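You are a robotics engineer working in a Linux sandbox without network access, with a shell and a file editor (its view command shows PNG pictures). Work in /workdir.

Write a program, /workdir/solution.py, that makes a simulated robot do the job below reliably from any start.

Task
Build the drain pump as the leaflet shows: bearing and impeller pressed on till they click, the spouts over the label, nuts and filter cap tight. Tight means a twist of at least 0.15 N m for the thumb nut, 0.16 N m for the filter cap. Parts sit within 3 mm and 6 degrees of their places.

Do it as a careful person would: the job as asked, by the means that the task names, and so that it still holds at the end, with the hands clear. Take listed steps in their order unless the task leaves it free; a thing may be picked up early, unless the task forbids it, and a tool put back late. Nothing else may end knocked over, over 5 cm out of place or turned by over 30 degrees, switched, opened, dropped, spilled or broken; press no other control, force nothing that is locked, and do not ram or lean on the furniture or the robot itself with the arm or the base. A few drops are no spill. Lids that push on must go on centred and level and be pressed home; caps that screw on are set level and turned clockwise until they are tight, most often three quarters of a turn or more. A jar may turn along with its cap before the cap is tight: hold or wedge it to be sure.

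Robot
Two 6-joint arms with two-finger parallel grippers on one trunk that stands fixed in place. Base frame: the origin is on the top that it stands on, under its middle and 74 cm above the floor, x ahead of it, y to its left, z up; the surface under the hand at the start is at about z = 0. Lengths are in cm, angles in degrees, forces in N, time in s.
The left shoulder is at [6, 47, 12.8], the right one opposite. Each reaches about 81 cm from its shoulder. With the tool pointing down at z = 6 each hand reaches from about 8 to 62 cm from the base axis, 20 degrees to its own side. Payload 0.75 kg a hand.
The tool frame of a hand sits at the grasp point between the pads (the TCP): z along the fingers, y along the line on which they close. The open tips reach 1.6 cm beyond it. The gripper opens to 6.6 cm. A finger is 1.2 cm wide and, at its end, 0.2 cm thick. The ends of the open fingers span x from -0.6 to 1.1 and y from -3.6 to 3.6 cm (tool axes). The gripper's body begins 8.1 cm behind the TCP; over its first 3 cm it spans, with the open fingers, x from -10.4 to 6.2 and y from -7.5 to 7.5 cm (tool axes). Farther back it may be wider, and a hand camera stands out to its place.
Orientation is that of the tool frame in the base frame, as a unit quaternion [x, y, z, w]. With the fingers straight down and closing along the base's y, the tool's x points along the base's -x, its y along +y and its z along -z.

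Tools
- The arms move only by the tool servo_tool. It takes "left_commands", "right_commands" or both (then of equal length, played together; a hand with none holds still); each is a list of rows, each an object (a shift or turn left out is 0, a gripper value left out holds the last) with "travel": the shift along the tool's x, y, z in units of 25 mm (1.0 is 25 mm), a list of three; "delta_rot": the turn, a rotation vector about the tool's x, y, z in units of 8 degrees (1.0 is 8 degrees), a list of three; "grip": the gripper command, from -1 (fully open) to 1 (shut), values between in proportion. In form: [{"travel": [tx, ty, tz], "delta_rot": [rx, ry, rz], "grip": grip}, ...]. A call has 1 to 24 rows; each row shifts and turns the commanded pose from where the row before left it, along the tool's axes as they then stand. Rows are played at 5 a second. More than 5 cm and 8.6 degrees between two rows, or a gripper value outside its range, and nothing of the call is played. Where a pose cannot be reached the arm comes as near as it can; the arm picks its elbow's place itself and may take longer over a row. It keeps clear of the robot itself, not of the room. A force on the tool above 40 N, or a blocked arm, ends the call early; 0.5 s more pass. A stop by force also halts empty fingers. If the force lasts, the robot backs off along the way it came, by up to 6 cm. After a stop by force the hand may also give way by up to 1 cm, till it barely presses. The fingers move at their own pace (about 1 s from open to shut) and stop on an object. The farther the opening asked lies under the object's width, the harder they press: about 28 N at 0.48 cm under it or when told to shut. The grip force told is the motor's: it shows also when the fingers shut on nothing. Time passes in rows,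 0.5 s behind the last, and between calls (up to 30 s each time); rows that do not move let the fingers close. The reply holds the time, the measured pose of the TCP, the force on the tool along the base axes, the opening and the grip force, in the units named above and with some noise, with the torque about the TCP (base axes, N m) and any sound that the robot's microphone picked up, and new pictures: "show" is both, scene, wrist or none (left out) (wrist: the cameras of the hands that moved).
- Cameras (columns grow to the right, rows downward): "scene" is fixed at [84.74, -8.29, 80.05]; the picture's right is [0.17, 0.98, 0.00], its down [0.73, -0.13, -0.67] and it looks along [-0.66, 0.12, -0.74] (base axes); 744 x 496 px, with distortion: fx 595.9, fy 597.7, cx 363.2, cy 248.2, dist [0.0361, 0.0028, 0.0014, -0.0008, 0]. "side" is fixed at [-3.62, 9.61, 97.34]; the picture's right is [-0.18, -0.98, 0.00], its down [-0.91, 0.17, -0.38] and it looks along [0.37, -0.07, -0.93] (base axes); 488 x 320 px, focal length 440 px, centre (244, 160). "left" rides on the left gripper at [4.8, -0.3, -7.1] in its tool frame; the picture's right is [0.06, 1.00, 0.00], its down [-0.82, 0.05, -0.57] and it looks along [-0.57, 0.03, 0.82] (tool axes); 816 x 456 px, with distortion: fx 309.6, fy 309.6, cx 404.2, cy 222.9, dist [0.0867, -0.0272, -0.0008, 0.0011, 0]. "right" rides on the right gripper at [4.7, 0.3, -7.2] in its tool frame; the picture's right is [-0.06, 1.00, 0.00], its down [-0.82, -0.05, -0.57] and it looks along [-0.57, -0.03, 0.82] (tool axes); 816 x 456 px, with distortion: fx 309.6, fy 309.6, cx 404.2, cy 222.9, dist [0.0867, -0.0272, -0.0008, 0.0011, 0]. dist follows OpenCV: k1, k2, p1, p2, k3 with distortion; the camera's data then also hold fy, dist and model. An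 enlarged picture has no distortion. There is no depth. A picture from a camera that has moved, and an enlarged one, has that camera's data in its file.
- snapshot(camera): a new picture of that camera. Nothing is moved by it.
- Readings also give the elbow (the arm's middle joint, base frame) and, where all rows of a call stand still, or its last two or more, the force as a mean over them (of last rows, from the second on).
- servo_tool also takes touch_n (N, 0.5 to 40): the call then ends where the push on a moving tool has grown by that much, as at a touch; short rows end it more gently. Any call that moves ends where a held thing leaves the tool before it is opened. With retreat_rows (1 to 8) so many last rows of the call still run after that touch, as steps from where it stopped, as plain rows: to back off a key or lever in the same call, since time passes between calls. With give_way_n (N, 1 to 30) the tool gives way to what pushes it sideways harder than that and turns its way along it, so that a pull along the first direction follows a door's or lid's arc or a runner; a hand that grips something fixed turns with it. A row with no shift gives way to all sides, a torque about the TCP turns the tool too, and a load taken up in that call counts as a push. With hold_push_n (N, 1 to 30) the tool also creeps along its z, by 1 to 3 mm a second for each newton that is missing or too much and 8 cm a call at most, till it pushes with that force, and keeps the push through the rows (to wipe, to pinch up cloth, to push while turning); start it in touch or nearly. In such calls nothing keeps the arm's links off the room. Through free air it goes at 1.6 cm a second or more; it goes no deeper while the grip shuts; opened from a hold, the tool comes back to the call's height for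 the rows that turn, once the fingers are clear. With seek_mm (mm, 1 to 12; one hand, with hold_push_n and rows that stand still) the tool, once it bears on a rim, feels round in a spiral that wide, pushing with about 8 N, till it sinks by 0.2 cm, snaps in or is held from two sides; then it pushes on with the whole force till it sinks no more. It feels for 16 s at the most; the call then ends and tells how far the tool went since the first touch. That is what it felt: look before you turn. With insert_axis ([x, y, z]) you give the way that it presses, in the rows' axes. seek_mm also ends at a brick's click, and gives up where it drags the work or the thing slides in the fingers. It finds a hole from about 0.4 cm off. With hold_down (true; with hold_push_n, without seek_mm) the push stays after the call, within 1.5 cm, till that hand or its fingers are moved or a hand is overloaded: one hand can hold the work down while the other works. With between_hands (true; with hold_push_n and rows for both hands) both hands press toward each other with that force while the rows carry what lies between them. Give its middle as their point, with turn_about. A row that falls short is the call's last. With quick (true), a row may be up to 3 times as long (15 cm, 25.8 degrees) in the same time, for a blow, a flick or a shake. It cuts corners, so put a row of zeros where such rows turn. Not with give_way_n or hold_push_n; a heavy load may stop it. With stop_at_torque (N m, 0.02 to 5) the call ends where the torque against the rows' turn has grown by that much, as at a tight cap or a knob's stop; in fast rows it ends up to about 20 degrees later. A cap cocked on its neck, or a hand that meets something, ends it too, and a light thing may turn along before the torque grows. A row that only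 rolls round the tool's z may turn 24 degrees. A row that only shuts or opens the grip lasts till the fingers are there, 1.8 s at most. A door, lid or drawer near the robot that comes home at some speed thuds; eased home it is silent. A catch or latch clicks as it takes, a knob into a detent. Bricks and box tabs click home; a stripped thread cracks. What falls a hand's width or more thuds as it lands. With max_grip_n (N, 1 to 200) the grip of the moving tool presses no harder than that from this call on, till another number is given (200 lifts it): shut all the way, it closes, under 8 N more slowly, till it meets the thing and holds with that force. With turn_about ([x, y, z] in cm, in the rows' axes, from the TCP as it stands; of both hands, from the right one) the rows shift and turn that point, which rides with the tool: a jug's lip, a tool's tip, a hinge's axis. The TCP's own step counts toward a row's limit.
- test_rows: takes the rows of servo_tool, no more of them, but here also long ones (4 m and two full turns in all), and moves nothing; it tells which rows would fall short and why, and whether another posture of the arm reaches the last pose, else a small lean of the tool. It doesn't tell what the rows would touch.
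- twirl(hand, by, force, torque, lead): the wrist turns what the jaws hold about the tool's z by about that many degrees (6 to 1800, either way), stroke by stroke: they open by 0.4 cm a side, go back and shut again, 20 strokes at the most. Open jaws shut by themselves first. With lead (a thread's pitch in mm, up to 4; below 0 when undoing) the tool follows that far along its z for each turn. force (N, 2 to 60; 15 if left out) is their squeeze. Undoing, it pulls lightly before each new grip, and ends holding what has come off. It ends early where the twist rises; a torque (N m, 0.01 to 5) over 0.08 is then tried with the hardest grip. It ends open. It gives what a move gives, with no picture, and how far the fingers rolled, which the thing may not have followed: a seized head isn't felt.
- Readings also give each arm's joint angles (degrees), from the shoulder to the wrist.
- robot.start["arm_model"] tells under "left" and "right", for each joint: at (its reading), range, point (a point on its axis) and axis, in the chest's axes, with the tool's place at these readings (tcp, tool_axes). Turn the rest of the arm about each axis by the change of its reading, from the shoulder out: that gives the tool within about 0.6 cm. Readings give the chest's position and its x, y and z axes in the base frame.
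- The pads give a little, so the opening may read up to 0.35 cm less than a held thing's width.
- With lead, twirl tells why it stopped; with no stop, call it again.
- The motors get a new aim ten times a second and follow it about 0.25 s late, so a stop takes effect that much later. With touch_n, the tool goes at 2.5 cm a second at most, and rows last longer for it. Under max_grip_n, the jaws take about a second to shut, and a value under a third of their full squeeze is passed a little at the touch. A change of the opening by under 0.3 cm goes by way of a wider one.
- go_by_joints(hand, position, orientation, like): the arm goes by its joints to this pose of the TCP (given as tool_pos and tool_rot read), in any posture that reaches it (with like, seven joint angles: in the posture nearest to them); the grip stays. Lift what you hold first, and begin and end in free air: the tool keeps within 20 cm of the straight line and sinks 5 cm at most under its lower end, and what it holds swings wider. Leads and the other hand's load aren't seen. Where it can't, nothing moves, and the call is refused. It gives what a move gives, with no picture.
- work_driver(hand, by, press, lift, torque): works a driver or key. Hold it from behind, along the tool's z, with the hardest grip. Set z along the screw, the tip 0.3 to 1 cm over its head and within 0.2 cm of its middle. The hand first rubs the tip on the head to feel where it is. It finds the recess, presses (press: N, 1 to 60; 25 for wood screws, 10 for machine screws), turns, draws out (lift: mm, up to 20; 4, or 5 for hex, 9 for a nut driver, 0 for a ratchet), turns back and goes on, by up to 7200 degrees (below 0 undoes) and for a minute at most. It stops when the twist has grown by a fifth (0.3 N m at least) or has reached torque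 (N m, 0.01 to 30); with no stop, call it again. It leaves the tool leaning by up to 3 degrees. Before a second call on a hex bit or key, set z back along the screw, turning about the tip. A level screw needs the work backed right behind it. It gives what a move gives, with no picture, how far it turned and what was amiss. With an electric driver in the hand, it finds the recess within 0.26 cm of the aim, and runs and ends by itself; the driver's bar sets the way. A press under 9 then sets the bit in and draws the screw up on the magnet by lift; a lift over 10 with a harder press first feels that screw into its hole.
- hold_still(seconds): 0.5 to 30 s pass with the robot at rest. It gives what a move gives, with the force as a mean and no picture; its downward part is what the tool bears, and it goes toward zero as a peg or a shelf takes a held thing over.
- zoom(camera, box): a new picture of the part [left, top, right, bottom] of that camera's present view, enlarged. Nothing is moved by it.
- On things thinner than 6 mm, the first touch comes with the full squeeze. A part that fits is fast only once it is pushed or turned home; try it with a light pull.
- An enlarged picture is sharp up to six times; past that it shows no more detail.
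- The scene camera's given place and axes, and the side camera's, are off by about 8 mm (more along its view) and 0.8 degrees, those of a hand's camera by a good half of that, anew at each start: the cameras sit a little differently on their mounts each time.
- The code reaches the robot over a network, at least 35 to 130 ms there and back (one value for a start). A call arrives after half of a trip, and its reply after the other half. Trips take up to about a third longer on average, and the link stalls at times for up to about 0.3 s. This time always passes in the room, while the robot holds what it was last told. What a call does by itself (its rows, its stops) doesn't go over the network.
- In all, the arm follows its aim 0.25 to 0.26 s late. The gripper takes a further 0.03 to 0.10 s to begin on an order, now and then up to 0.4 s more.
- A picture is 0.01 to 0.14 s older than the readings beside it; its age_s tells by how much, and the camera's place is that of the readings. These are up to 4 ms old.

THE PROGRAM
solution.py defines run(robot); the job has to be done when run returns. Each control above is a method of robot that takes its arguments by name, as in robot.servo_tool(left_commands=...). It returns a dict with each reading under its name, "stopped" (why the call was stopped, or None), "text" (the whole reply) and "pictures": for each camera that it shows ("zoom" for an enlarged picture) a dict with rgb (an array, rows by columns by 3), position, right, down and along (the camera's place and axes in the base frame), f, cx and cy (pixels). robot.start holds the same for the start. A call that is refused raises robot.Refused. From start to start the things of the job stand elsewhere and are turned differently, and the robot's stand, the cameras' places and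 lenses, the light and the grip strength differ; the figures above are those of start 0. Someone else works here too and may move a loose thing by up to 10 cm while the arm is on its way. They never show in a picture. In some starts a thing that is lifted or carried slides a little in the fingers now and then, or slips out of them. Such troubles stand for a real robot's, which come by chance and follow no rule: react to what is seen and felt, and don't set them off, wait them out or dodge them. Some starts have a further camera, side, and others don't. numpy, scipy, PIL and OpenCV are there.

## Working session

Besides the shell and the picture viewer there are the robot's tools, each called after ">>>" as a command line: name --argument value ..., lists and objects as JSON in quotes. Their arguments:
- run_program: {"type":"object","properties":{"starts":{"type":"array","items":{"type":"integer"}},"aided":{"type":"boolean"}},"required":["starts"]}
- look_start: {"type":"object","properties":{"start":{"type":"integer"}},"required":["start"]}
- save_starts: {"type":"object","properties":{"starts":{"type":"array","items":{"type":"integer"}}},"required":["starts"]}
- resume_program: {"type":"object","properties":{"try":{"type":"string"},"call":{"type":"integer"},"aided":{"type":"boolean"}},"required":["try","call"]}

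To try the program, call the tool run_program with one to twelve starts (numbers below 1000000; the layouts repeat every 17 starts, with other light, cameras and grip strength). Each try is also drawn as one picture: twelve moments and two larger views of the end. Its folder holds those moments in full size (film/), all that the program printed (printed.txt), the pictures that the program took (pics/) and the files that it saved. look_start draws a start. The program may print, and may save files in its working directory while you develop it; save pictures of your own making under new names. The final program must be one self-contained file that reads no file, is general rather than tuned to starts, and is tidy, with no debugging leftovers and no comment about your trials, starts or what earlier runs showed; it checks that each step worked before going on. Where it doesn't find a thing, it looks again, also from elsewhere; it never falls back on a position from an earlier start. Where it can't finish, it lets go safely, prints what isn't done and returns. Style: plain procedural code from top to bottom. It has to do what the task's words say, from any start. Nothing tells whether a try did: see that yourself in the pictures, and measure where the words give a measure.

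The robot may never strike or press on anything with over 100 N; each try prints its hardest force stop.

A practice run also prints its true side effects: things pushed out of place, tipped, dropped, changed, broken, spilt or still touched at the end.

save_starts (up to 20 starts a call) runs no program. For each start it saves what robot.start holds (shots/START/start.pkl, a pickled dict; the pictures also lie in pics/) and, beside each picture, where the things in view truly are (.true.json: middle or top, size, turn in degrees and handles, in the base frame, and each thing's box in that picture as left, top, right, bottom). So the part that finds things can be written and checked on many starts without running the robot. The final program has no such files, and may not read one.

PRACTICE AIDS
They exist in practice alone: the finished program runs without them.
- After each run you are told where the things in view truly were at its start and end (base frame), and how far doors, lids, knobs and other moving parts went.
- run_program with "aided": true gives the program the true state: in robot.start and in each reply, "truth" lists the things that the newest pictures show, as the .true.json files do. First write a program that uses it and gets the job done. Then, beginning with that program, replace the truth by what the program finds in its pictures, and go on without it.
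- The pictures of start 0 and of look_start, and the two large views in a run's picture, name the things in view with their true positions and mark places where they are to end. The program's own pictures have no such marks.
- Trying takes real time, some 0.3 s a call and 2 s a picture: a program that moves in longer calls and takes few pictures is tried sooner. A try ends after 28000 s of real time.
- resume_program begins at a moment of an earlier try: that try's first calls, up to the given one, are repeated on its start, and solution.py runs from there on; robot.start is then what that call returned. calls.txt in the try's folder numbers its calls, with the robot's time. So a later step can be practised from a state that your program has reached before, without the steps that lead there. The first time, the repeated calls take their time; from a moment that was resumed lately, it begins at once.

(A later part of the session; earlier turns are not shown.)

>>> run_program --starts '[131,132,133,134,135,136,137,138,139,140]' --aided false

```text
start 131: the program ran to its end; ended at 966 s after 577 calls; force stops 0; side effects: none; picture: runs/039_start131/film.png
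truly, at the start (base frame, cm): pump motor middle [36.3, -6.4, 5.6], turned -92.0 degrees; magnet rotor middle [44.5, 12.7, 4.0], turned -66.0 degrees; seal ring middle [34.4, 12.2, 2.0], turned -92.0 degrees; pump housing middle [17.7, -11.6, 4.7], turned -87.0 degrees; fluff filter middle [19.5, 14.3, 3.5], turned 38.0 degrees; brass bearing middle [46.2, 1.9, 1.5], turned 142.0 degrees; impeller middle [24.4, 26.1, 1.7], turned 163.0 degrees; thumb nut middle [18.4, -31.4, 1.7], turned -95.0 degrees; thumb nut middle [40.6, -17.0, 1.7], turned -14.0 degrees; thumb nut middle [25.8, -1.5, 1.7], turned -70.0 degrees; filter cap middle [31.1, -20.4, 2.9], turned -167.0 degrees; drain pump kit board middle [42.2, -6.6, 0.9], turned -92.0 degrees; leaflet middle [59.3, -7.2, 14.2], turned -92.0 degrees
truly, at the end (base frame, cm): pump motor middle [28.2, -1.3, 5.6], turned -124.0 degrees; magnet rotor middle [27.3, -0.7, 4.6], turned -108.0 degrees; seal ring middle [27.3, -0.7, 5.8], turned -140.0 degrees; pump housing middle [27.3, -0.7, 9.3], turned -124.0 degrees; fluff filter middle [27.3, -0.7, 11.5], turned 102.0 degrees; brass bearing middle [27.3, -0.7, 5.8], turned 146.0 degrees; impeller middle [27.3, -0.7, 7.2], turned 131.0 degrees; thumb nut middle [22.3, -3.2, 9.7], turned -114.0 degrees; thumb nut middle [32.0, -3.8, 9.7], turned -83.0 degrees; thumb nut middle [27.7, 4.9, 9.7], turned -142.0 degrees; filter cap middle [27.3, -0.7, 13.8], turned -149.0 degrees; drain pump kit board middle [42.2, -6.6, 0.9], turned -92.0 degrees
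The pump is built.

start 132: the program ran to its end; ended at 1037 s after 621 calls; force stops 0; side effects: none; picture: runs/039_start132/film.png
truly, at the start (base frame, cm): pump motor middle [36.8, 1.4, 5.6], turned 150.0 degrees; magnet rotor middle [31.9, -10.1, 4.0], turned 60.0 degrees; seal ring middle [34.1, 15.0, 2.0], turned -92.0 degrees; pump housing middle [41.0, -25.2, 4.7], turned 1.0 degrees; fluff filter middle [11.6, 4.6, 1.9], turned -96.0 degrees; brass bearing middle [17.2, 22.7, 1.5], turned 26.0 degrees; impeller middle [15.8, 10.9, 1.7], turned 75.0 degrees; thumb nut middle [25.0, -1.2, 1.7], turned 147.0 degrees; thumb nut middle [22.6, -9.4, 1.7], turned -170.0 degrees; thumb nut middle [16.4, -18.8, 1.7], turned 8.0 degrees; filter cap middle [25.4, -35.7, 2.9], turned -28.0 degrees; drain pump kit board middle [42.0, -3.7, 0.9], turned -92.0 degrees; leaflet middle [59.1, -4.3, 14.2], turned -92.0 degrees
truly, at the end (base frame, cm): pump motor middle [26.3, 1.5, 5.6], turned 135.0 degrees; magnet rotor middle [27.1, 2.3, 4.6], turned 50.0 degrees; seal ring middle [27.0, 2.3, 5.8], turned -118.0 degrees; pump housing middle [27.0, 2.3, 9.3], turned 135.0 degrees; fluff filter middle [27.0, 2.3, 11.5], turned -74.0 degrees; brass bearing middle [27.1, 2.3, 5.8], turned 64.0 degrees; impeller middle [27.1, 2.3, 7.2], turned 45.0 degrees; thumb nut middle [25.6, 7.7, 9.7], turned 160.0 degrees; thumb nut middle [23.1, -1.7, 9.7], turned 119.0 degrees; thumb nut middle [32.5, 0.9, 9.7], turned -104.0 degrees; filter cap middle [27.0, 2.2, 13.8], turned 21.0 degrees
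The pump is built.

start 133: the program ran to its end; ended at 1073 s after 641 calls; force stops 0; side effects: none; picture: runs/039_start133/film.png
truly, at the start (base frame, cm): pump motor middle [16.1, 1.0, 5.6], turned 78.0 degrees; magnet rotor middle [24.5, 24.2, 4.0], turned 96.0 degrees; seal ring middle [34.9, 17.3, 2.0], turned -90.0 degrees; pump housing middle [14.8, -21.6, 4.5], turned 168.0 degrees; fluff filter middle [14.7, 15.7, 3.0], turned -121.0 degrees; brass bearing middle [44.3, 6.2, 1.5], turned 35.0 degrees; impeller middle [45.3, 30.0, 1.7], turned -99.0 degrees; thumb nut middle [45.7, 11.3, 1.7], turned 27.0 degrees; thumb nut middle [38.1, -12.2, 1.7], turned -68.0 degrees; thumb nut middle [36.8, -33.9, 1.7], turned 6.0 degrees; filter cap middle [30.6, 0.9, 2.9], turned 136.0 degrees; drain pump kit board middle [43.4, -1.2, 0.9], turned -90.0 degrees; leaflet middle [60.5, -1.3, 14.2], turned -90.0 degrees
truly, at the end (base frame, cm): pump motor middle [24.6, 3.1, 5.6], turned 22.0 degrees; magnet rotor middle [25.0, 2.2, 4.6], turned 35.0 degrees; seal ring middle [24.9, 2.1, 5.8], turned -173.0 degrees; pump housing middle [24.9, 2.0, 9.3], turned 22.0 degrees; fluff filter middle [24.9, 2.1, 11.5], turned 98.0 degrees; impeller middle [25.0, 2.2, 7.2], turned -145.0 degrees; thumb nut middle [22.8, 7.3, 9.7], turned -8.0 degrees; thumb nut middle [21.6, -2.3, 9.7], turned -91.0 degrees; thumb nut middle [30.5, 1.4, 9.7], turned -35.0 degrees; filter cap middle [24.9, 2.1, 13.8], turned 136.0 degrees
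The pump is built.

start 134: the program ran to its end; ended at 1086 s after 651 calls; force stops 0; side effects: none; picture: runs/039_start134/film.png
truly, at the start (base frame, cm): pump motor middle [32.0, -4.0, 5.6], turned -121.0 degrees; magnet rotor middle [29.8, 11.0, 4.0], turned 16.0 degrees; seal ring middle [34.3, 16.9, 2.0], turned -90.0 degrees; pump housing middle [38.5, -22.1, 4.7], turned -90.0 degrees; fluff filter middle [23.5, 23.0, 3.5], turned 163.0 degrees; brass bearing middle [17.1, 4.7, 1.5], turned -63.0 degrees; impeller middle [20.4, -6.2, 1.7], turned -97.0 degrees; thumb nut middle [18.6, 12.4, 1.7], turned 46.0 degrees; thumb nut middle [17.8, -13.9, 1.7], turned 8.0 degrees; thumb nut middle [17.0, -27.6, 1.7], turned 117.0 degrees; filter cap middle [36.4, -36.5, 2.9], turned 51.0 degrees; drain pump kit board middle [42.9, -1.6, 0.9], turned -90.0 degrees; leaflet middle [60.0, -1.5, 14.2], turned -90.0 degrees
truly, at the end (base frame, cm): pump motor middle [27.6, -2.0, 5.6], turned -117.0 degrees; magnet rotor middle [26.6, -1.5, 4.6], turned 5.0 degrees; seal ring middle [26.6, -1.5, 5.8], turned -131.0 degrees; pump housing middle [26.5, -1.5, 9.3], turned -118.0 degrees; fluff filter middle [26.7, -1.5, 11.5], turned 109.0 degrees; brass bearing middle [26.6, -1.5, 5.8], turned -155.0 degrees; impeller middle [26.6, -1.5, 7.2], turned -75.0 degrees; thumb nut middle [21.9, -4.5, 9.7], turned 45.0 degrees; thumb nut middle [31.5, -4.0, 9.7], turned -111.0 degrees; thumb nut middle [26.3, 4.1, 9.7], turned 93.0 degrees; filter cap middle [26.6, -1.5, 13.8], turned 98.0 degrees
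The pump is built.

start 135: the program ran to its end; ended at 962 s after 557 calls; force stops 0; side effects: none; picture: runs/039_start135/film.png
truly, at the start (base frame, cm): pump motor middle [17.2, 2.1, 5.7], turned -90.0 degrees; magnet rotor middle [42.7, 1.3, 4.0], turned -82.0 degrees; seal ring middle [35.3, 17.6, 2.0], turned -90.0 degrees; pump housing middle [43.2, -29.0, 4.7], turned 174.0 degrees; fluff filter middle [35.8, 2.4, 3.5], turned 152.0 degrees; brass bearing middle [28.8, -6.7, 1.5], turned 37.0 degrees; impeller middle [43.6, 13.1, 1.7], turned -175.0 degrees; thumb nut middle [29.7, -35.6, 1.7], turned -153.0 degrees; thumb nut middle [37.8, -9.7, 1.7], turned -35.0 degrees; thumb nut middle [26.7, -11.7, 1.7], turned -46.0 degrees; filter cap middle [18.5, -29.7, 2.9], turned 133.0 degrees; drain pump kit board middle [43.8, -0.9, 0.9], turned -90.0 degrees; leaflet middle [60.9, -0.9, 14.2], turned -90.0 degrees
truly, at the end (base frame, cm): pump motor middle [24.2, 3.6, 5.6], turned 14.0 degrees; magnet rotor middle [24.5, 2.5, 4.6], turned -127.0 degrees; seal ring middle [24.4, 2.5, 5.8], turned -119.0 degrees; pump housing middle [24.5, 2.5, 9.3], turned 14.0 degrees; fluff filter middle [24.4, 2.6, 11.5], turned 104.0 degrees; brass bearing middle [24.4, 2.5, 5.8], turned -62.0 degrees; impeller middle [24.5, 2.5, 7.2], turned 134.0 degrees; thumb nut middle [29.8, 1.0, 9.7], turned 166.0 degrees; thumb nut middle [20.4, -1.4, 9.7], turned -49.0 degrees; thumb nut middle [23.1, 7.9, 9.7], turned -17.0 degrees; filter cap middle [24.4, 2.6, 13.8], turned 168.0 degrees
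The pump is built.

start 136: the program ran to its end; ended at 1013 s after 595 calls; force stops 0; side effects: none; picture: runs/039_start136/film.png
truly, at the start (base frame, cm): pump motor middle [27.2, 5.6, 5.6], turned 97.0 degrees; magnet rotor middle [27.6, 18.1, 4.0], turned -60.0 degrees; seal ring middle [34.3, 19.2, 2.0], turned -89.0 degrees; pump housing middle [40.6, -14.3, 4.7], turned -84.0 degrees; fluff filter middle [16.7, 34.2, 3.5], turned 163.0 degrees; brass bearing middle [34.7, 26.0, 1.5], turned 25.0 degrees; impeller middle [41.0, 19.5, 1.7], turned 29.0 degrees; thumb nut middle [22.3, -32.2, 1.7], turned 97.0 degrees; thumb nut middle [37.9, -3.2, 1.7], turned 132.0 degrees; thumb nut middle [16.9, -24.1, 1.7], turned 46.0 degrees; filter cap middle [24.1, -7.9, 2.9], turned -147.0 degrees; drain pump kit board middle [43.1, 0.8, 0.9], turned -89.0 degrees; leaflet middle [60.2, 1.1, 14.2], turned -89.0 degrees
truly, at the end (base frame, cm): pump motor middle [23.1, 0.3, 5.6], turned 122.0 degrees; magnet rotor middle [24.0, 0.9, 4.6], turned -116.0 degrees; seal ring middle [24.0, 0.8, 5.8], turned -125.0 degrees; pump housing middle [24.1, 1.0, 9.3], turned 122.0 degrees; fluff filter middle [24.0, 0.9, 11.5], turned 122.0 degrees; brass bearing middle [24.0, 0.9, 5.8], turned 29.0 degrees; impeller middle [24.0, 0.9, 7.2], turned -43.0 degrees; thumb nut middle [23.8, 6.5, 9.7], turned 107.0 degrees; thumb nut middle [29.0, -1.7, 9.7], turned 71.0 degrees; thumb nut middle [19.3, -2.1, 9.7], turned 35.0 degrees; filter cap middle [24.0, 0.9, 13.8], turned -128.0 degrees
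The pump is built.

start 137: the program ran to its end; ended at 992 s after 601 calls; force stops 0; side effects: none; picture: runs/039_start137/film.png
truly, at the start (base frame, cm): pump motor middle [38.3, 6.5, 5.6], turned 145.0 degrees; magnet rotor middle [16.1, -1.7, 4.0], turned 35.0 degrees; seal ring middle [32.4, 21.6, 2.0], turned -89.0 degrees; pump housing middle [41.6, -28.7, 4.7], turned -73.0 degrees; fluff filter middle [40.3, 19.7, 3.5], turned -120.0 degrees; brass bearing middle [24.3, 11.4, 1.5], turned -61.0 degrees; impeller middle [25.2, 40.2, 1.7], turned -139.0 degrees; thumb nut middle [14.9, -17.4, 1.7], turned 71.0 degrees; thumb nut middle [18.5, 3.7, 1.7], turned -100.0 degrees; thumb nut middle [38.2, -8.7, 1.7], turned -124.0 degrees; filter cap middle [24.4, -32.3, 2.9], turned -105.0 degrees; drain pump kit board middle [41.2, 3.2, 0.9], turned -89.0 degrees; leaflet middle [58.3, 3.6, 14.2], turned -89.0 degrees
truly, at the end (base frame, cm): pump motor middle [29.0, -0.2, 5.6], turned -119.0 degrees; magnet rotor middle [28.0, 0.4, 4.6], turned 29.0 degrees; seal ring middle [28.0, 0.4, 5.8], turned -129.0 degrees; pump housing middle [28.0, 0.3, 9.3], turned -120.0 degrees; fluff filter middle [28.0, 0.4, 11.5], turned -75.0 degrees; brass bearing middle [28.0, 0.4, 5.8], turned -91.0 degrees; impeller middle [28.0, 0.4, 7.2], turned 135.0 degrees; thumb nut middle [23.2, -2.5, 9.7], turned -12.0 degrees; thumb nut middle [27.9, 6.0, 9.7], turned -113.0 degrees; thumb nut middle [32.9, -2.4, 9.7], turned 171.0 degrees; filter cap middle [28.0, 0.3, 13.8], turned -83.0 degrees
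The pump is built.

start 138: the program ran to its end; ended at 902 s after 520 calls; force stops 0; side effects: none; picture: runs/039_start138/film.png
truly, at the start (base frame, cm): pump motor middle [18.3, -0.6, 5.6], turned -109.0 degrees; magnet rotor middle [40.4, 17.0, 4.0], turned 112.0 degrees; seal ring middle [33.2, 16.1, 2.0], turned -90.0 degrees; pump housing middle [36.8, -22.9, 4.7], turned -90.0 degrees; fluff filter middle [43.6, 25.3, 3.5], turned 160.0 degrees; brass bearing middle [15.6, 18.5, 1.5], turned 149.0 degrees; impeller middle [35.6, 8.9, 1.7], turned 113.0 degrees; thumb nut middle [18.9, 13.8, 1.7], turned -91.0 degrees; thumb nut middle [41.0, -3.4, 1.7], turned -147.0 degrees; thumb nut middle [35.1, -35.3, 1.7], turned -126.0 degrees; filter cap middle [16.6, -26.4, 2.9], turned -179.0 degrees; drain pump kit board middle [41.5, -2.5, 0.9], turned -90.0 degrees; leaflet middle [58.6, -2.6, 14.2], turned -90.0 degrees
truly, at the end (base frame, cm): pump motor middle [26.1, -0.1, 5.6], turned -117.0 degrees; magnet rotor middle [25.1, 0.4, 4.6], turned 86.0 degrees; seal ring middle [25.1, 0.4, 5.8], turned -139.0 degrees; pump housing middle [25.1, 0.5, 9.3], turned -117.0 degrees; fluff filter middle [25.1, 0.5, 11.5], turned 108.0 degrees; brass bearing middle [25.1, 0.4, 5.8], turned 106.0 degrees; impeller middle [25.1, 0.4, 7.2], turned 46.0 degrees; thumb nut middle [24.8, 6.0, 9.7], turned -138.0 degrees; thumb nut middle [20.4, -2.7, 9.7], turned -175.0 degrees; thumb nut middle [30.1, -2.1, 9.7], turned 178.0 degrees; filter cap middle [25.1, 0.4, 13.8], turned -175.0 degrees
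The pump is built.

start 139: the program ran to its end; ended at 963 s after 577 calls; force stops 0; side effects: none; picture: runs/039_start139/film.png
truly, at the start (base frame, cm): pump motor middle [36.7, -6.2, 5.6], turned 154.0 degrees; magnet rotor middle [23.2, -10.2, 4.0], turned 135.0 degrees; seal ring middle [33.0, 13.7, 2.0], turned -92.0 degrees; pump housing middle [35.4, -25.4, 4.7], turned -92.0 degrees; fluff filter middle [22.7, 0.5, 3.5], turned 41.0 degrees; brass bearing middle [43.2, 15.2, 1.5], turned 152.0 degrees; impeller middle [40.2, 27.2, 1.7], turned -110.0 degrees; thumb nut middle [34.1, 6.6, 1.7], turned -89.0 degrees; thumb nut middle [14.9, -33.1, 1.7], turned -125.0 degrees; thumb nut middle [31.8, -37.1, 1.7], turned 100.0 degrees; filter cap middle [38.6, -36.7, 2.9], turned 7.0 degrees; drain pump kit board middle [40.8, -5.1, 0.9], turned -92.0 degrees; leaflet middle [57.8, -5.8, 14.2], turned -92.0 degrees
truly, at the end (base frame, cm): pump motor middle [23.4, 0.2, 5.6], turned 162.0 degrees; magnet rotor middle [23.7, 1.2, 4.6], turned 139.0 degrees; seal ring middle [23.7, 1.2, 5.8], turned -100.0 degrees; pump housing middle [23.7, 1.2, 9.3], turned 162.0 degrees; fluff filter middle [23.7, 1.2, 11.5], turned 57.0 degrees; brass bearing middle [23.7, 1.2, 5.8], turned 70.0 degrees; impeller middle [23.7, 1.2, 7.2], turned -123.0 degrees; thumb nut middle [20.0, 5.4, 9.7], turned -161.0 degrees; thumb nut middle [29.2, 2.3, 9.7], turned -163.0 degrees; thumb nut middle [21.9, -4.1, 9.7], turned 103.0 degrees; filter cap middle [23.6, 1.1, 13.8], turned 69.0 degrees; drain pump kit board middle [40.8, -5.1, 0.9], turned -92.0 degrees
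The pump is built.

start 140: the program ran to its end; ended at 1117 s after 657 calls; force stops 0; side effects: none; picture: runs/039_start140/film.png
truly, at the start (base frame, cm): pump motor middle [40.1, 14.1, 5.6], turned -101.0 degrees; magnet rotor middle [30.2, 45.9, 4.0], turned 87.0 degrees; seal ring middle [32.7, 26.6, 2.0], turned -88.0 degrees; pump housing middle [38.5, -7.9, 4.7], turned -19.0 degrees; fluff filter middle [21.2, 44.8, 3.5], turned -138.0 degrees; brass bearing middle [36.8, 33.4, 1.5], turned 2.0 degrees; impeller middle [17.1, 19.5, 1.7], turned -68.0 degrees; thumb nut middle [21.0, 12.6, 1.7], turned 5.0 degrees; thumb nut middle [27.4, -24.6, 1.7], turned -151.0 degrees; thumb nut middle [20.0, 1.0, 1.7], turned 73.0 degrees; filter cap middle [35.5, -30.9, 2.9], turned -110.0 degrees; drain pump kit board middle [41.9, 8.4, 0.9], turned -88.0 degrees; leaflet middle [59.0, 9.1, 14.2], turned -88.0 degrees
truly, at the end (base frame, cm): pump motor middle [26.8, 0.0, 5.6], turned -126.0 degrees; magnet rotor middle [25.9, 0.6, 4.6], turned 10.0 degrees; seal ring middle [25.9, 0.6, 5.8], turned -152.0 degrees; pump housing middle [25.9, 0.6, 9.3], turned -126.0 degrees; fluff filter middle [26.1, 0.6, 11.5], turned 99.0 degrees; brass bearing middle [25.9, 0.6, 5.8], turned -94.0 degrees; impeller middle [25.9, 0.6, 7.2], turned -147.0 degrees; thumb nut middle [20.8, -1.7, 9.7], turned -90.0 degrees; thumb nut middle [26.5, 6.2, 9.7], turned 173.0 degrees; thumb nut middle [30.4, -2.7, 9.7], turned -22.0 degrees; filter cap middle [26.0, 0.5, 13.8], turned -78.0 degrees; drain pump kit board middle [42.0, 8.4, 0.9], turned -88.0 degrees
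The pump is built.
```

```bash
cd /workdir && cat endv.py && python endv.py 039; ls runs/039_start133 ; ls runs/039_start133/pics | wc -l; grep -n -i -E "click|snap|thud|crack|left the tool|slip" runs/039_start133/calls.txt | head -20; head -5 runs/039_start133/calls.txt | cut -c1-300
```

```text
import sys,glob,os,subprocess,numpy as np,cv2
# last close-up of the pump, and the last picture with much blue (the filter), of each try of a batch
fs=[]
for d in sorted(glob.glob('runs/%s_*'%sys.argv[1])):
    z=sorted(glob.glob(d+'/pics/*_zoom.png'),key=lambda f:int(f.split('/')[-1].split('_')[0]))
    if len(sys.argv)>2:
        def blue(f):
            b,g,r=cv2.imread(f)[100:400:4,250:570:4].astype(float).transpose(2,0,1)+4
            return ((b/r>2.2)&(b/g>1.35)&(b>35)).mean()
        f=next((f for f in z[::-1][:70] if blue(f)>0.1),z[-1])
    else: f=z[-2]
    im=cv2.resize((255*(cv2.imread(f)/255.)**0.65).astype('uint8'),(490,274),interpolation=cv2.INTER_AREA)
    cv2.putText(im,d.split('_')[1]+' '+f.split('/')[-1][:4],(4,16),0,.55,(0,255,255),1); fs.append(im)
while len(fs)%3: fs.append(0*fs[0])
cv2.imwrite('pics/m.png',np.vstack([np.hstack(fs[k:k+3]) for k in range(0,len(fs),3)]))
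calls.txt
film
film.png
pics
printed.txt
solution.py
462
1 1.8 s servo_tool
2 3.0 s servo_tool
3 3.0 s zoom
4 4.3 s servo_tool
5 4.4 s zoom
```

View /workdir/pics/m.png

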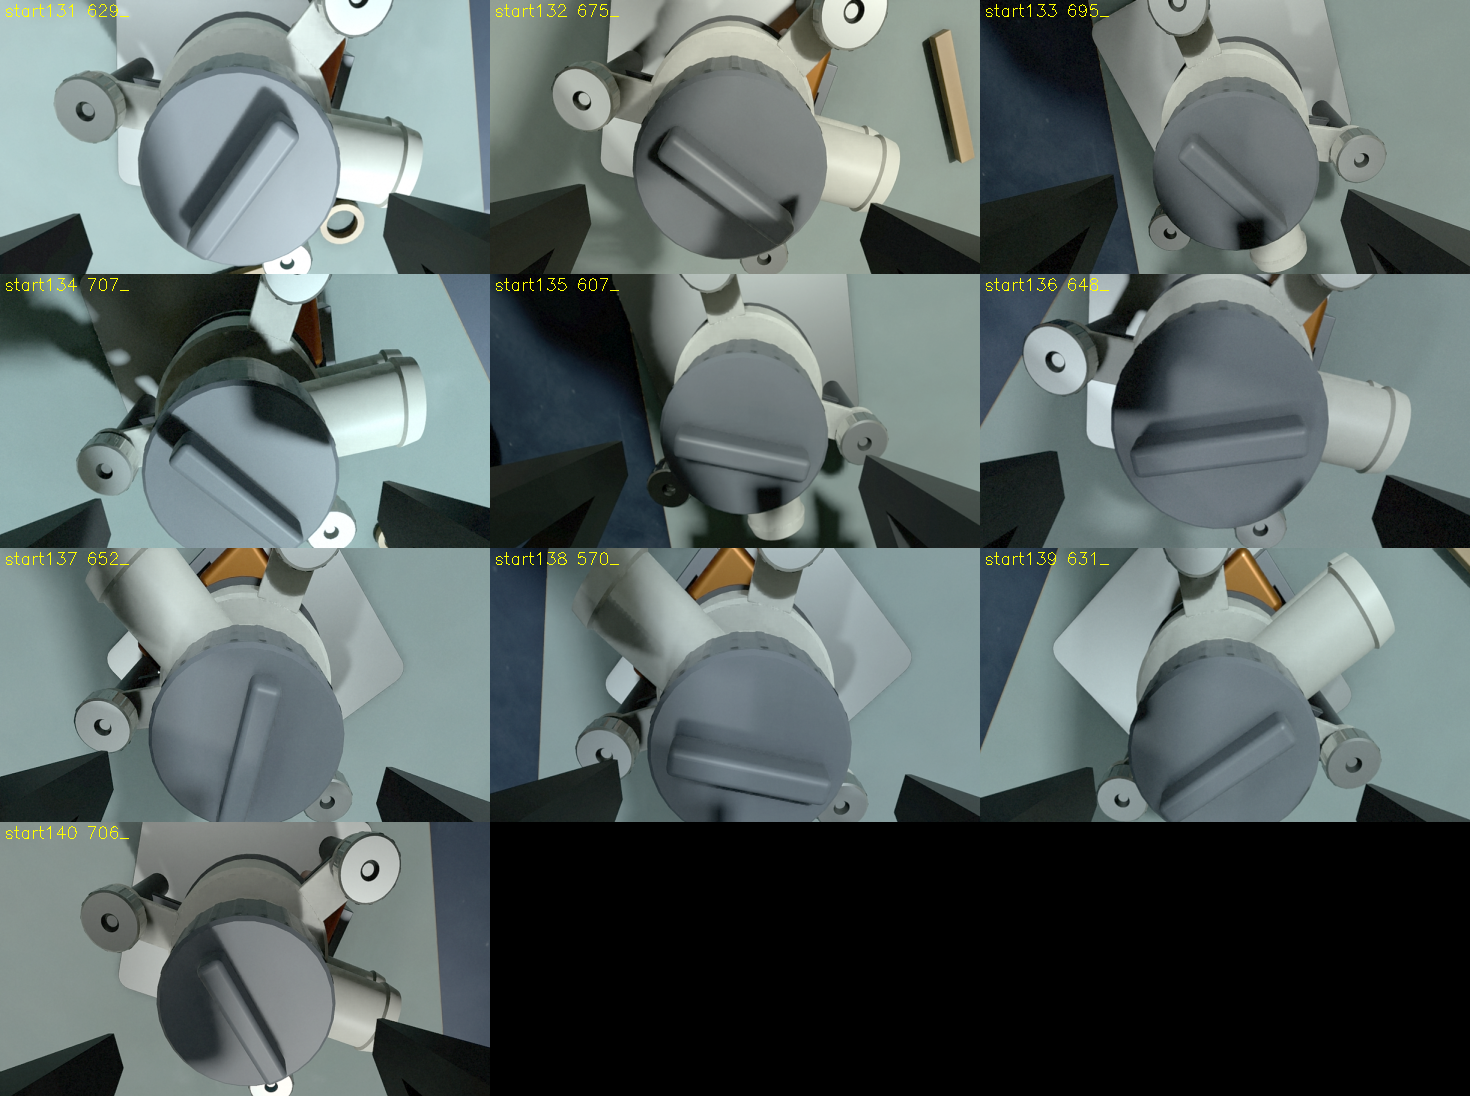

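```bash
cd /workdir && cat > /tmp/b.py <<'E'
import glob,numpy as np,cv2
z=sorted(glob.glob('runs/039_start133/pics/*_zoom.png'),key=lambda f:int(f.split('/')[-1].split('_')[0]))
z=[f for f in z if 90<int(f.split('/')[-1].split('_')[0])<300]
z=z[::max(1,len(z)//40)][:48]
fs=[]
for f in z:
    im=cv2.resize((255*(cv2.imread(f)/255.)**0.65).astype('uint8'),(272,152),interpolation=cv2.INTER_AREA)
    cv2.putText(im,f.split('/')[-1][:4],(4,14),0,.5,(0,255,255),1); fs.append(im)
while len(fs)%6: fs.append(0*fs[0])
cv2.imwrite('pics/m133.png',np.vstack([np.hstack(fs[k:k+6]) for k in range(0,len(fs),6)]))
E
python /tmp/b.py
```

```text
(no output)
```

View /workdir/pics/m133.png

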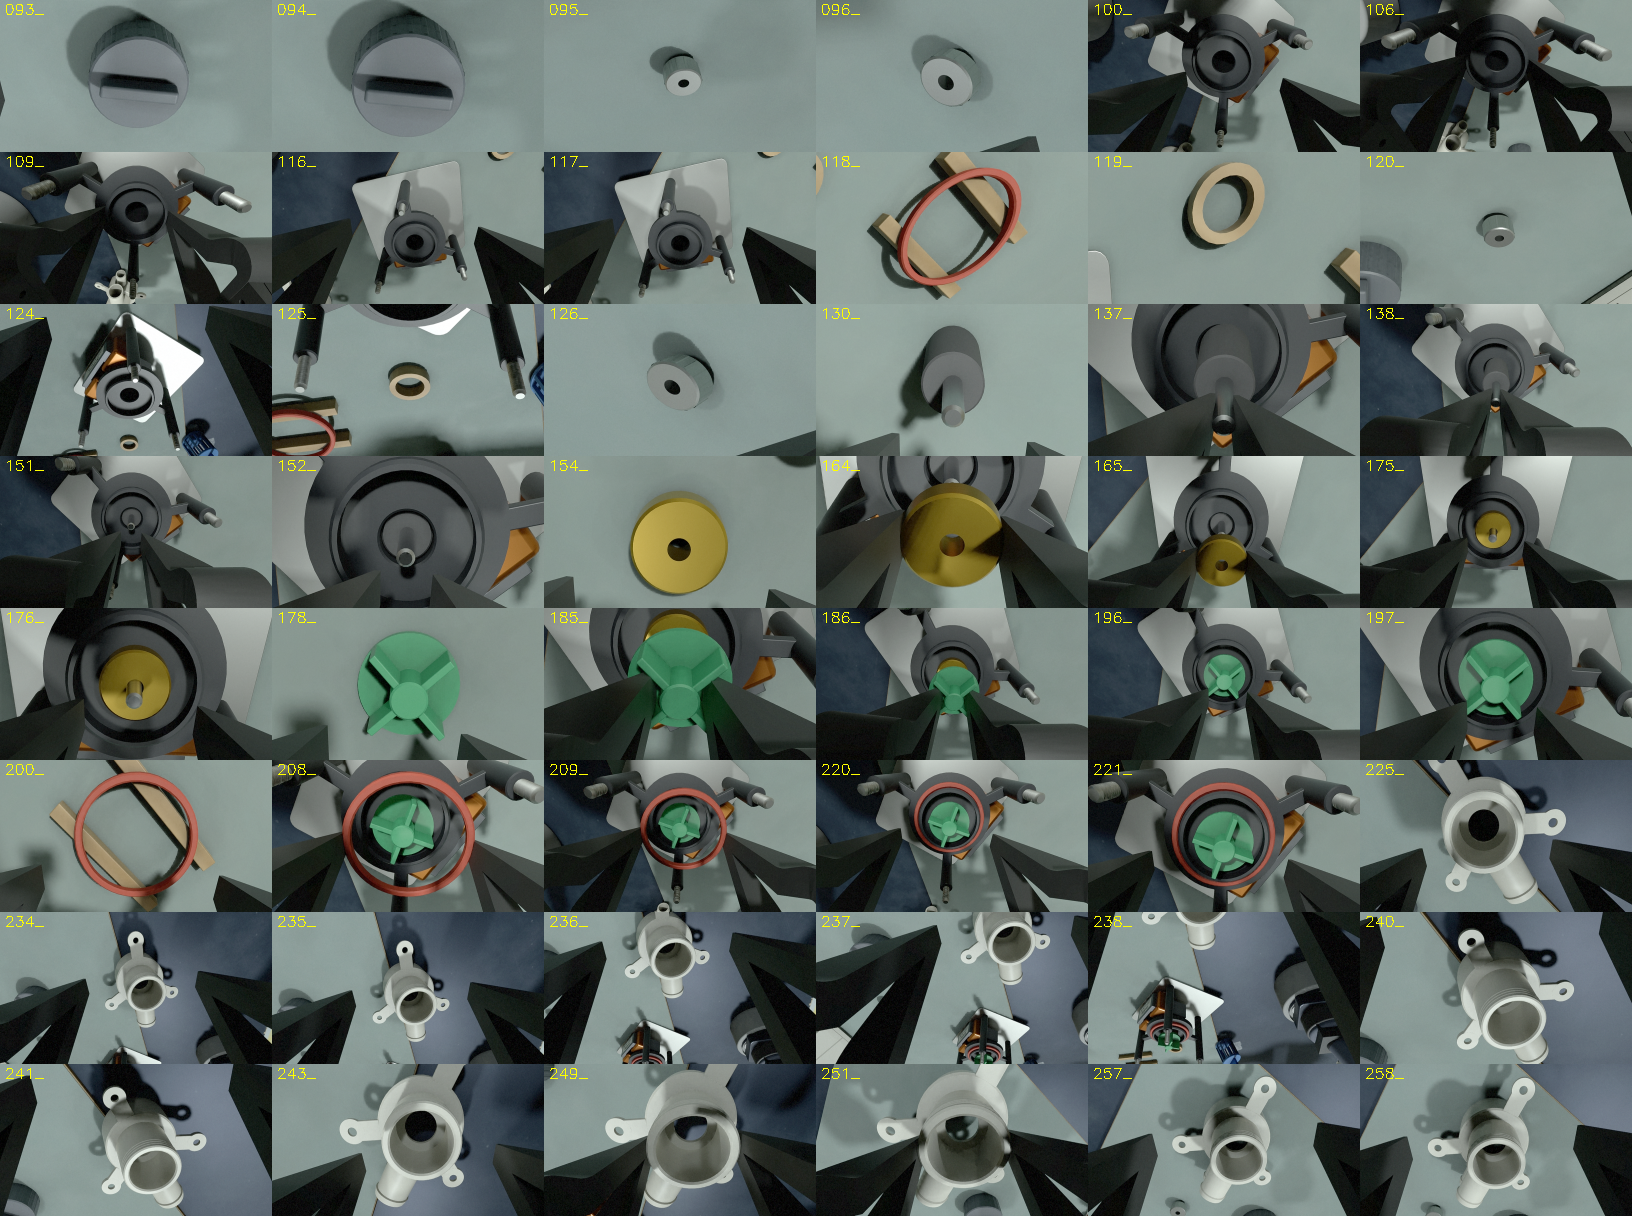

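```bash
cd /workdir && cmp solution.py runs/039_start140/solution.py && echo "solution.py is the one that ran"; grep -n -E "open\(|imread|imwrite|pickle|np\.load|truth|DEV|TODO" solution.py; grep -n -E "^(import|from) " solution.py; grep -n -i -E "#.*(trial|start [0-9]|earlier run|tried)" solution.py; grep -n "print(" solution.py; for d in runs/039_*; do echo $d $(cat $d/printed.txt | tr '\n' ' ') $(awk '{$1="";$2="";$3=""; print}' $d/calls.txt | sort | uniq -c | tr -s ' \n' ' '); done; sed -n '/^def run/,$p' solution.py
```

```text
solution.py is the one that ran
6:from functools import partial
8:import cv2
9:import numpy as np
10:from scipy.ndimage import gaussian_filter1d
11:from scipy.spatial import ConvexHull, KDTree
12:from scipy.spatial.transform import Rotation
2146:        print('The pump is built.')
2148:        print(f"Stopped: {trouble}. Not done: {', '.join(steps)}.")
runs/039_start131 The pump is built. 376 servo_tool 201 zoom
runs/039_start132 The pump is built. 411 servo_tool 210 zoom
runs/039_start133 The pump is built. 414 servo_tool 227 zoom
runs/039_start134 The pump is built. 444 servo_tool 207 zoom
runs/039_start135 The pump is built. 373 servo_tool 184 zoom
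runs/039_start136 The pump is built. 384 servo_tool 211 zoom
runs/039_start137 The pump is built. 386 servo_tool 215 zoom
runs/039_start138 The pump is built. 344 servo_tool 176 zoom
runs/039_start139 The pump is built. 373 servo_tool 204 zoom
runs/039_start140 The pump is built. 430 servo_tool 227 zoom
def run(robot):
    job = start_job(robot)
    steps = ['motor', 'rotor', 'bearing', 'impeller', 'ring', 'housing', 'nut', 'nut', 'nut', 'filter', 'cap']
    motor, posts = job['motor'], list(POSTS)
    try:
        survey(job)
        while steps:
            kind = steps[0]
            site = next_post(job, posts) if kind == 'nut' else shift()
            if kind == 'motor':
                place_motor(job)
                match_arms(job)
            elif kind in THREADS:
                fasten(job, kind, site)
            else:
                fit_part(job, kind, site)
            if kind == 'housing':
                motor.update(kind='pump', model=MODELS['pump'])
                job['parts'] = [part for part in job['parts'] if part['seat'] is None]
            steps.pop(0)
        print('The pump is built.')
    except Exception as trouble:
        print(f"Stopped: {trouble}. Not done: {', '.join(steps)}.")
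    withdraw(job)
```

```bash
cd /workdir && grep -n -E "^def " solution.py | tail -60; grep -n -i "click" solution.py
```

```text
1323:def confirm(arm, part):
1332:def reconsider(arm, part):
1343:def look_round(part, arm=None):
1353:def match_arms(job):
1364:def follow_up(job):
1377:def scan_scene(job, postures):
1395:def scan_places(job, places):
1406:def sweep(job, hint):
1420:def find(job, wanted):
1447:def make_grip(height, depth, width, opening, turns=ANY_TURN):
1472:def grasp_pose(grip, spin, lean):
1478:def grasps(part, leans, grip):
1497:def height_over(arm, pose):
1501:def line_up(arm, point, mouth):
1513:def thread_in(arm, point, mouth, goal):
1520:def sink(arm, point, height, **options):
1528:def descend(arm, goal):
1535:def back_off(arm, length):
1542:def pick_up(part, arm, grip, grasp):
1574:def let_go(arm, length=3.5):
1582:def set_down_pose(arm, part, hold, spots, angles):
1599:def set_down(arm, spots):
1620:def free_spots(part, site=WORKPLACE):
1631:def relocate(part, spots):
1646:def workable(job, pose, spare):
1654:def in_the_way(part, site):
1663:def motor_sites(job, stuck):
1672:def place_motor(job, stuck=()):
1698:def liftable(job):
1704:def astray(job, limit):
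1711:def restore_pump(job):
1737:def clear_round(part):
1758:def fitting_turn(arm, kind, site, hold):
1770:def clicked(job):
1774:def press_home(arm, point, seat, clicks):
1784:def skirt_neck(arm, goal):
1792:def approach(arm, point, mouth):
1804:def on_stud(arm, site):
1813:def insert(arm, site):
1858:def tamp(arm, part):
1868:def misfit(arm, part):
1880:def sits_right(kind, pose):
1886:def leave_fitted(arm, part, site):
1909:def stands(part):
1914:def plan_fit(job, kind, site):
1927:def fit_part(job, kind, site):
1963:def rolls(angle, step=23.5, gap=None):
1969:def slide(offset):
1973:def screwing_pose(job, kind, site):
1989:def is_tight(thread, twists):
1994:def pressed_stroke(arm, thread, lead_in, press, idle, twists):
2009:def quick_stroke(thread, press):
2015:def straddle(arm, part, middle):
2025:def screw_down(arm, part, middle, rise):
2056:def fasten(job, kind, site):
2079:def start_job(robot):
2091:def survey(job):
2109:def next_post(job, posts):
2116:def withdraw(job):
2126:def run(robot):
1755:CLICKING = ('bearing', 'impeller')
1770:def clicked(job):
1774:def press_home(arm, point, seat, clicks):
1775:    """Pushes down toward a pose of the tool, ever harder while the click that is due isn't heard."""
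1778:    for beyond in (0.5, 0.6, 0.6) if clicks else (0.45,):
1779:        if clicked(arm['job']) or reading(arm, 'force')[2] > 24 or height_over(arm, seat) < -0.35:
1851:            press_home(arm, point, shift(z=seat - entry) @ mouth, kind in CLICKING)
1896:        if kind in CLICKING and on_shaft and not clicked(job):
1902:    if pose is None and not (clicked(job) if kind in CLICKING else felt_home and kind not in ('housing', 'nut')):
```

```bash
cd /workdir && cmp solution.py runs/039_start140/solution.py && echo same && cat > /tmp/c.py <<'E'
import glob,sys,numpy as np,cv2
for s in sys.argv[1:]:
    z=sorted(glob.glob('runs/039_start%s/pics/*_zoom.png'%s),key=lambda f:int(f.split('/')[-1].split('_')[0]))
    z=[f for f in z if int(f.split('/')[-1].split('_')[0])>110]
    fs=[]
    for f in z:
        im=cv2.resize((255*(cv2.imread(f)/255.)**0.65).astype('uint8'),(170,95),interpolation=cv2.INTER_AREA)
        cv2.putText(im,f.split('/')[-1][:3],(2,11),0,.38,(0,255,255),1); fs.append(im)
    while len(fs)%11: fs.append(0*fs[0])
    cv2.imwrite('pics/all%s.png'%s,np.vstack([np.hstack(fs[k:k+11]) for k in range(0,len(fs),11)]))
E
python /tmp/c.py 140 134 133
```

```text
same
```

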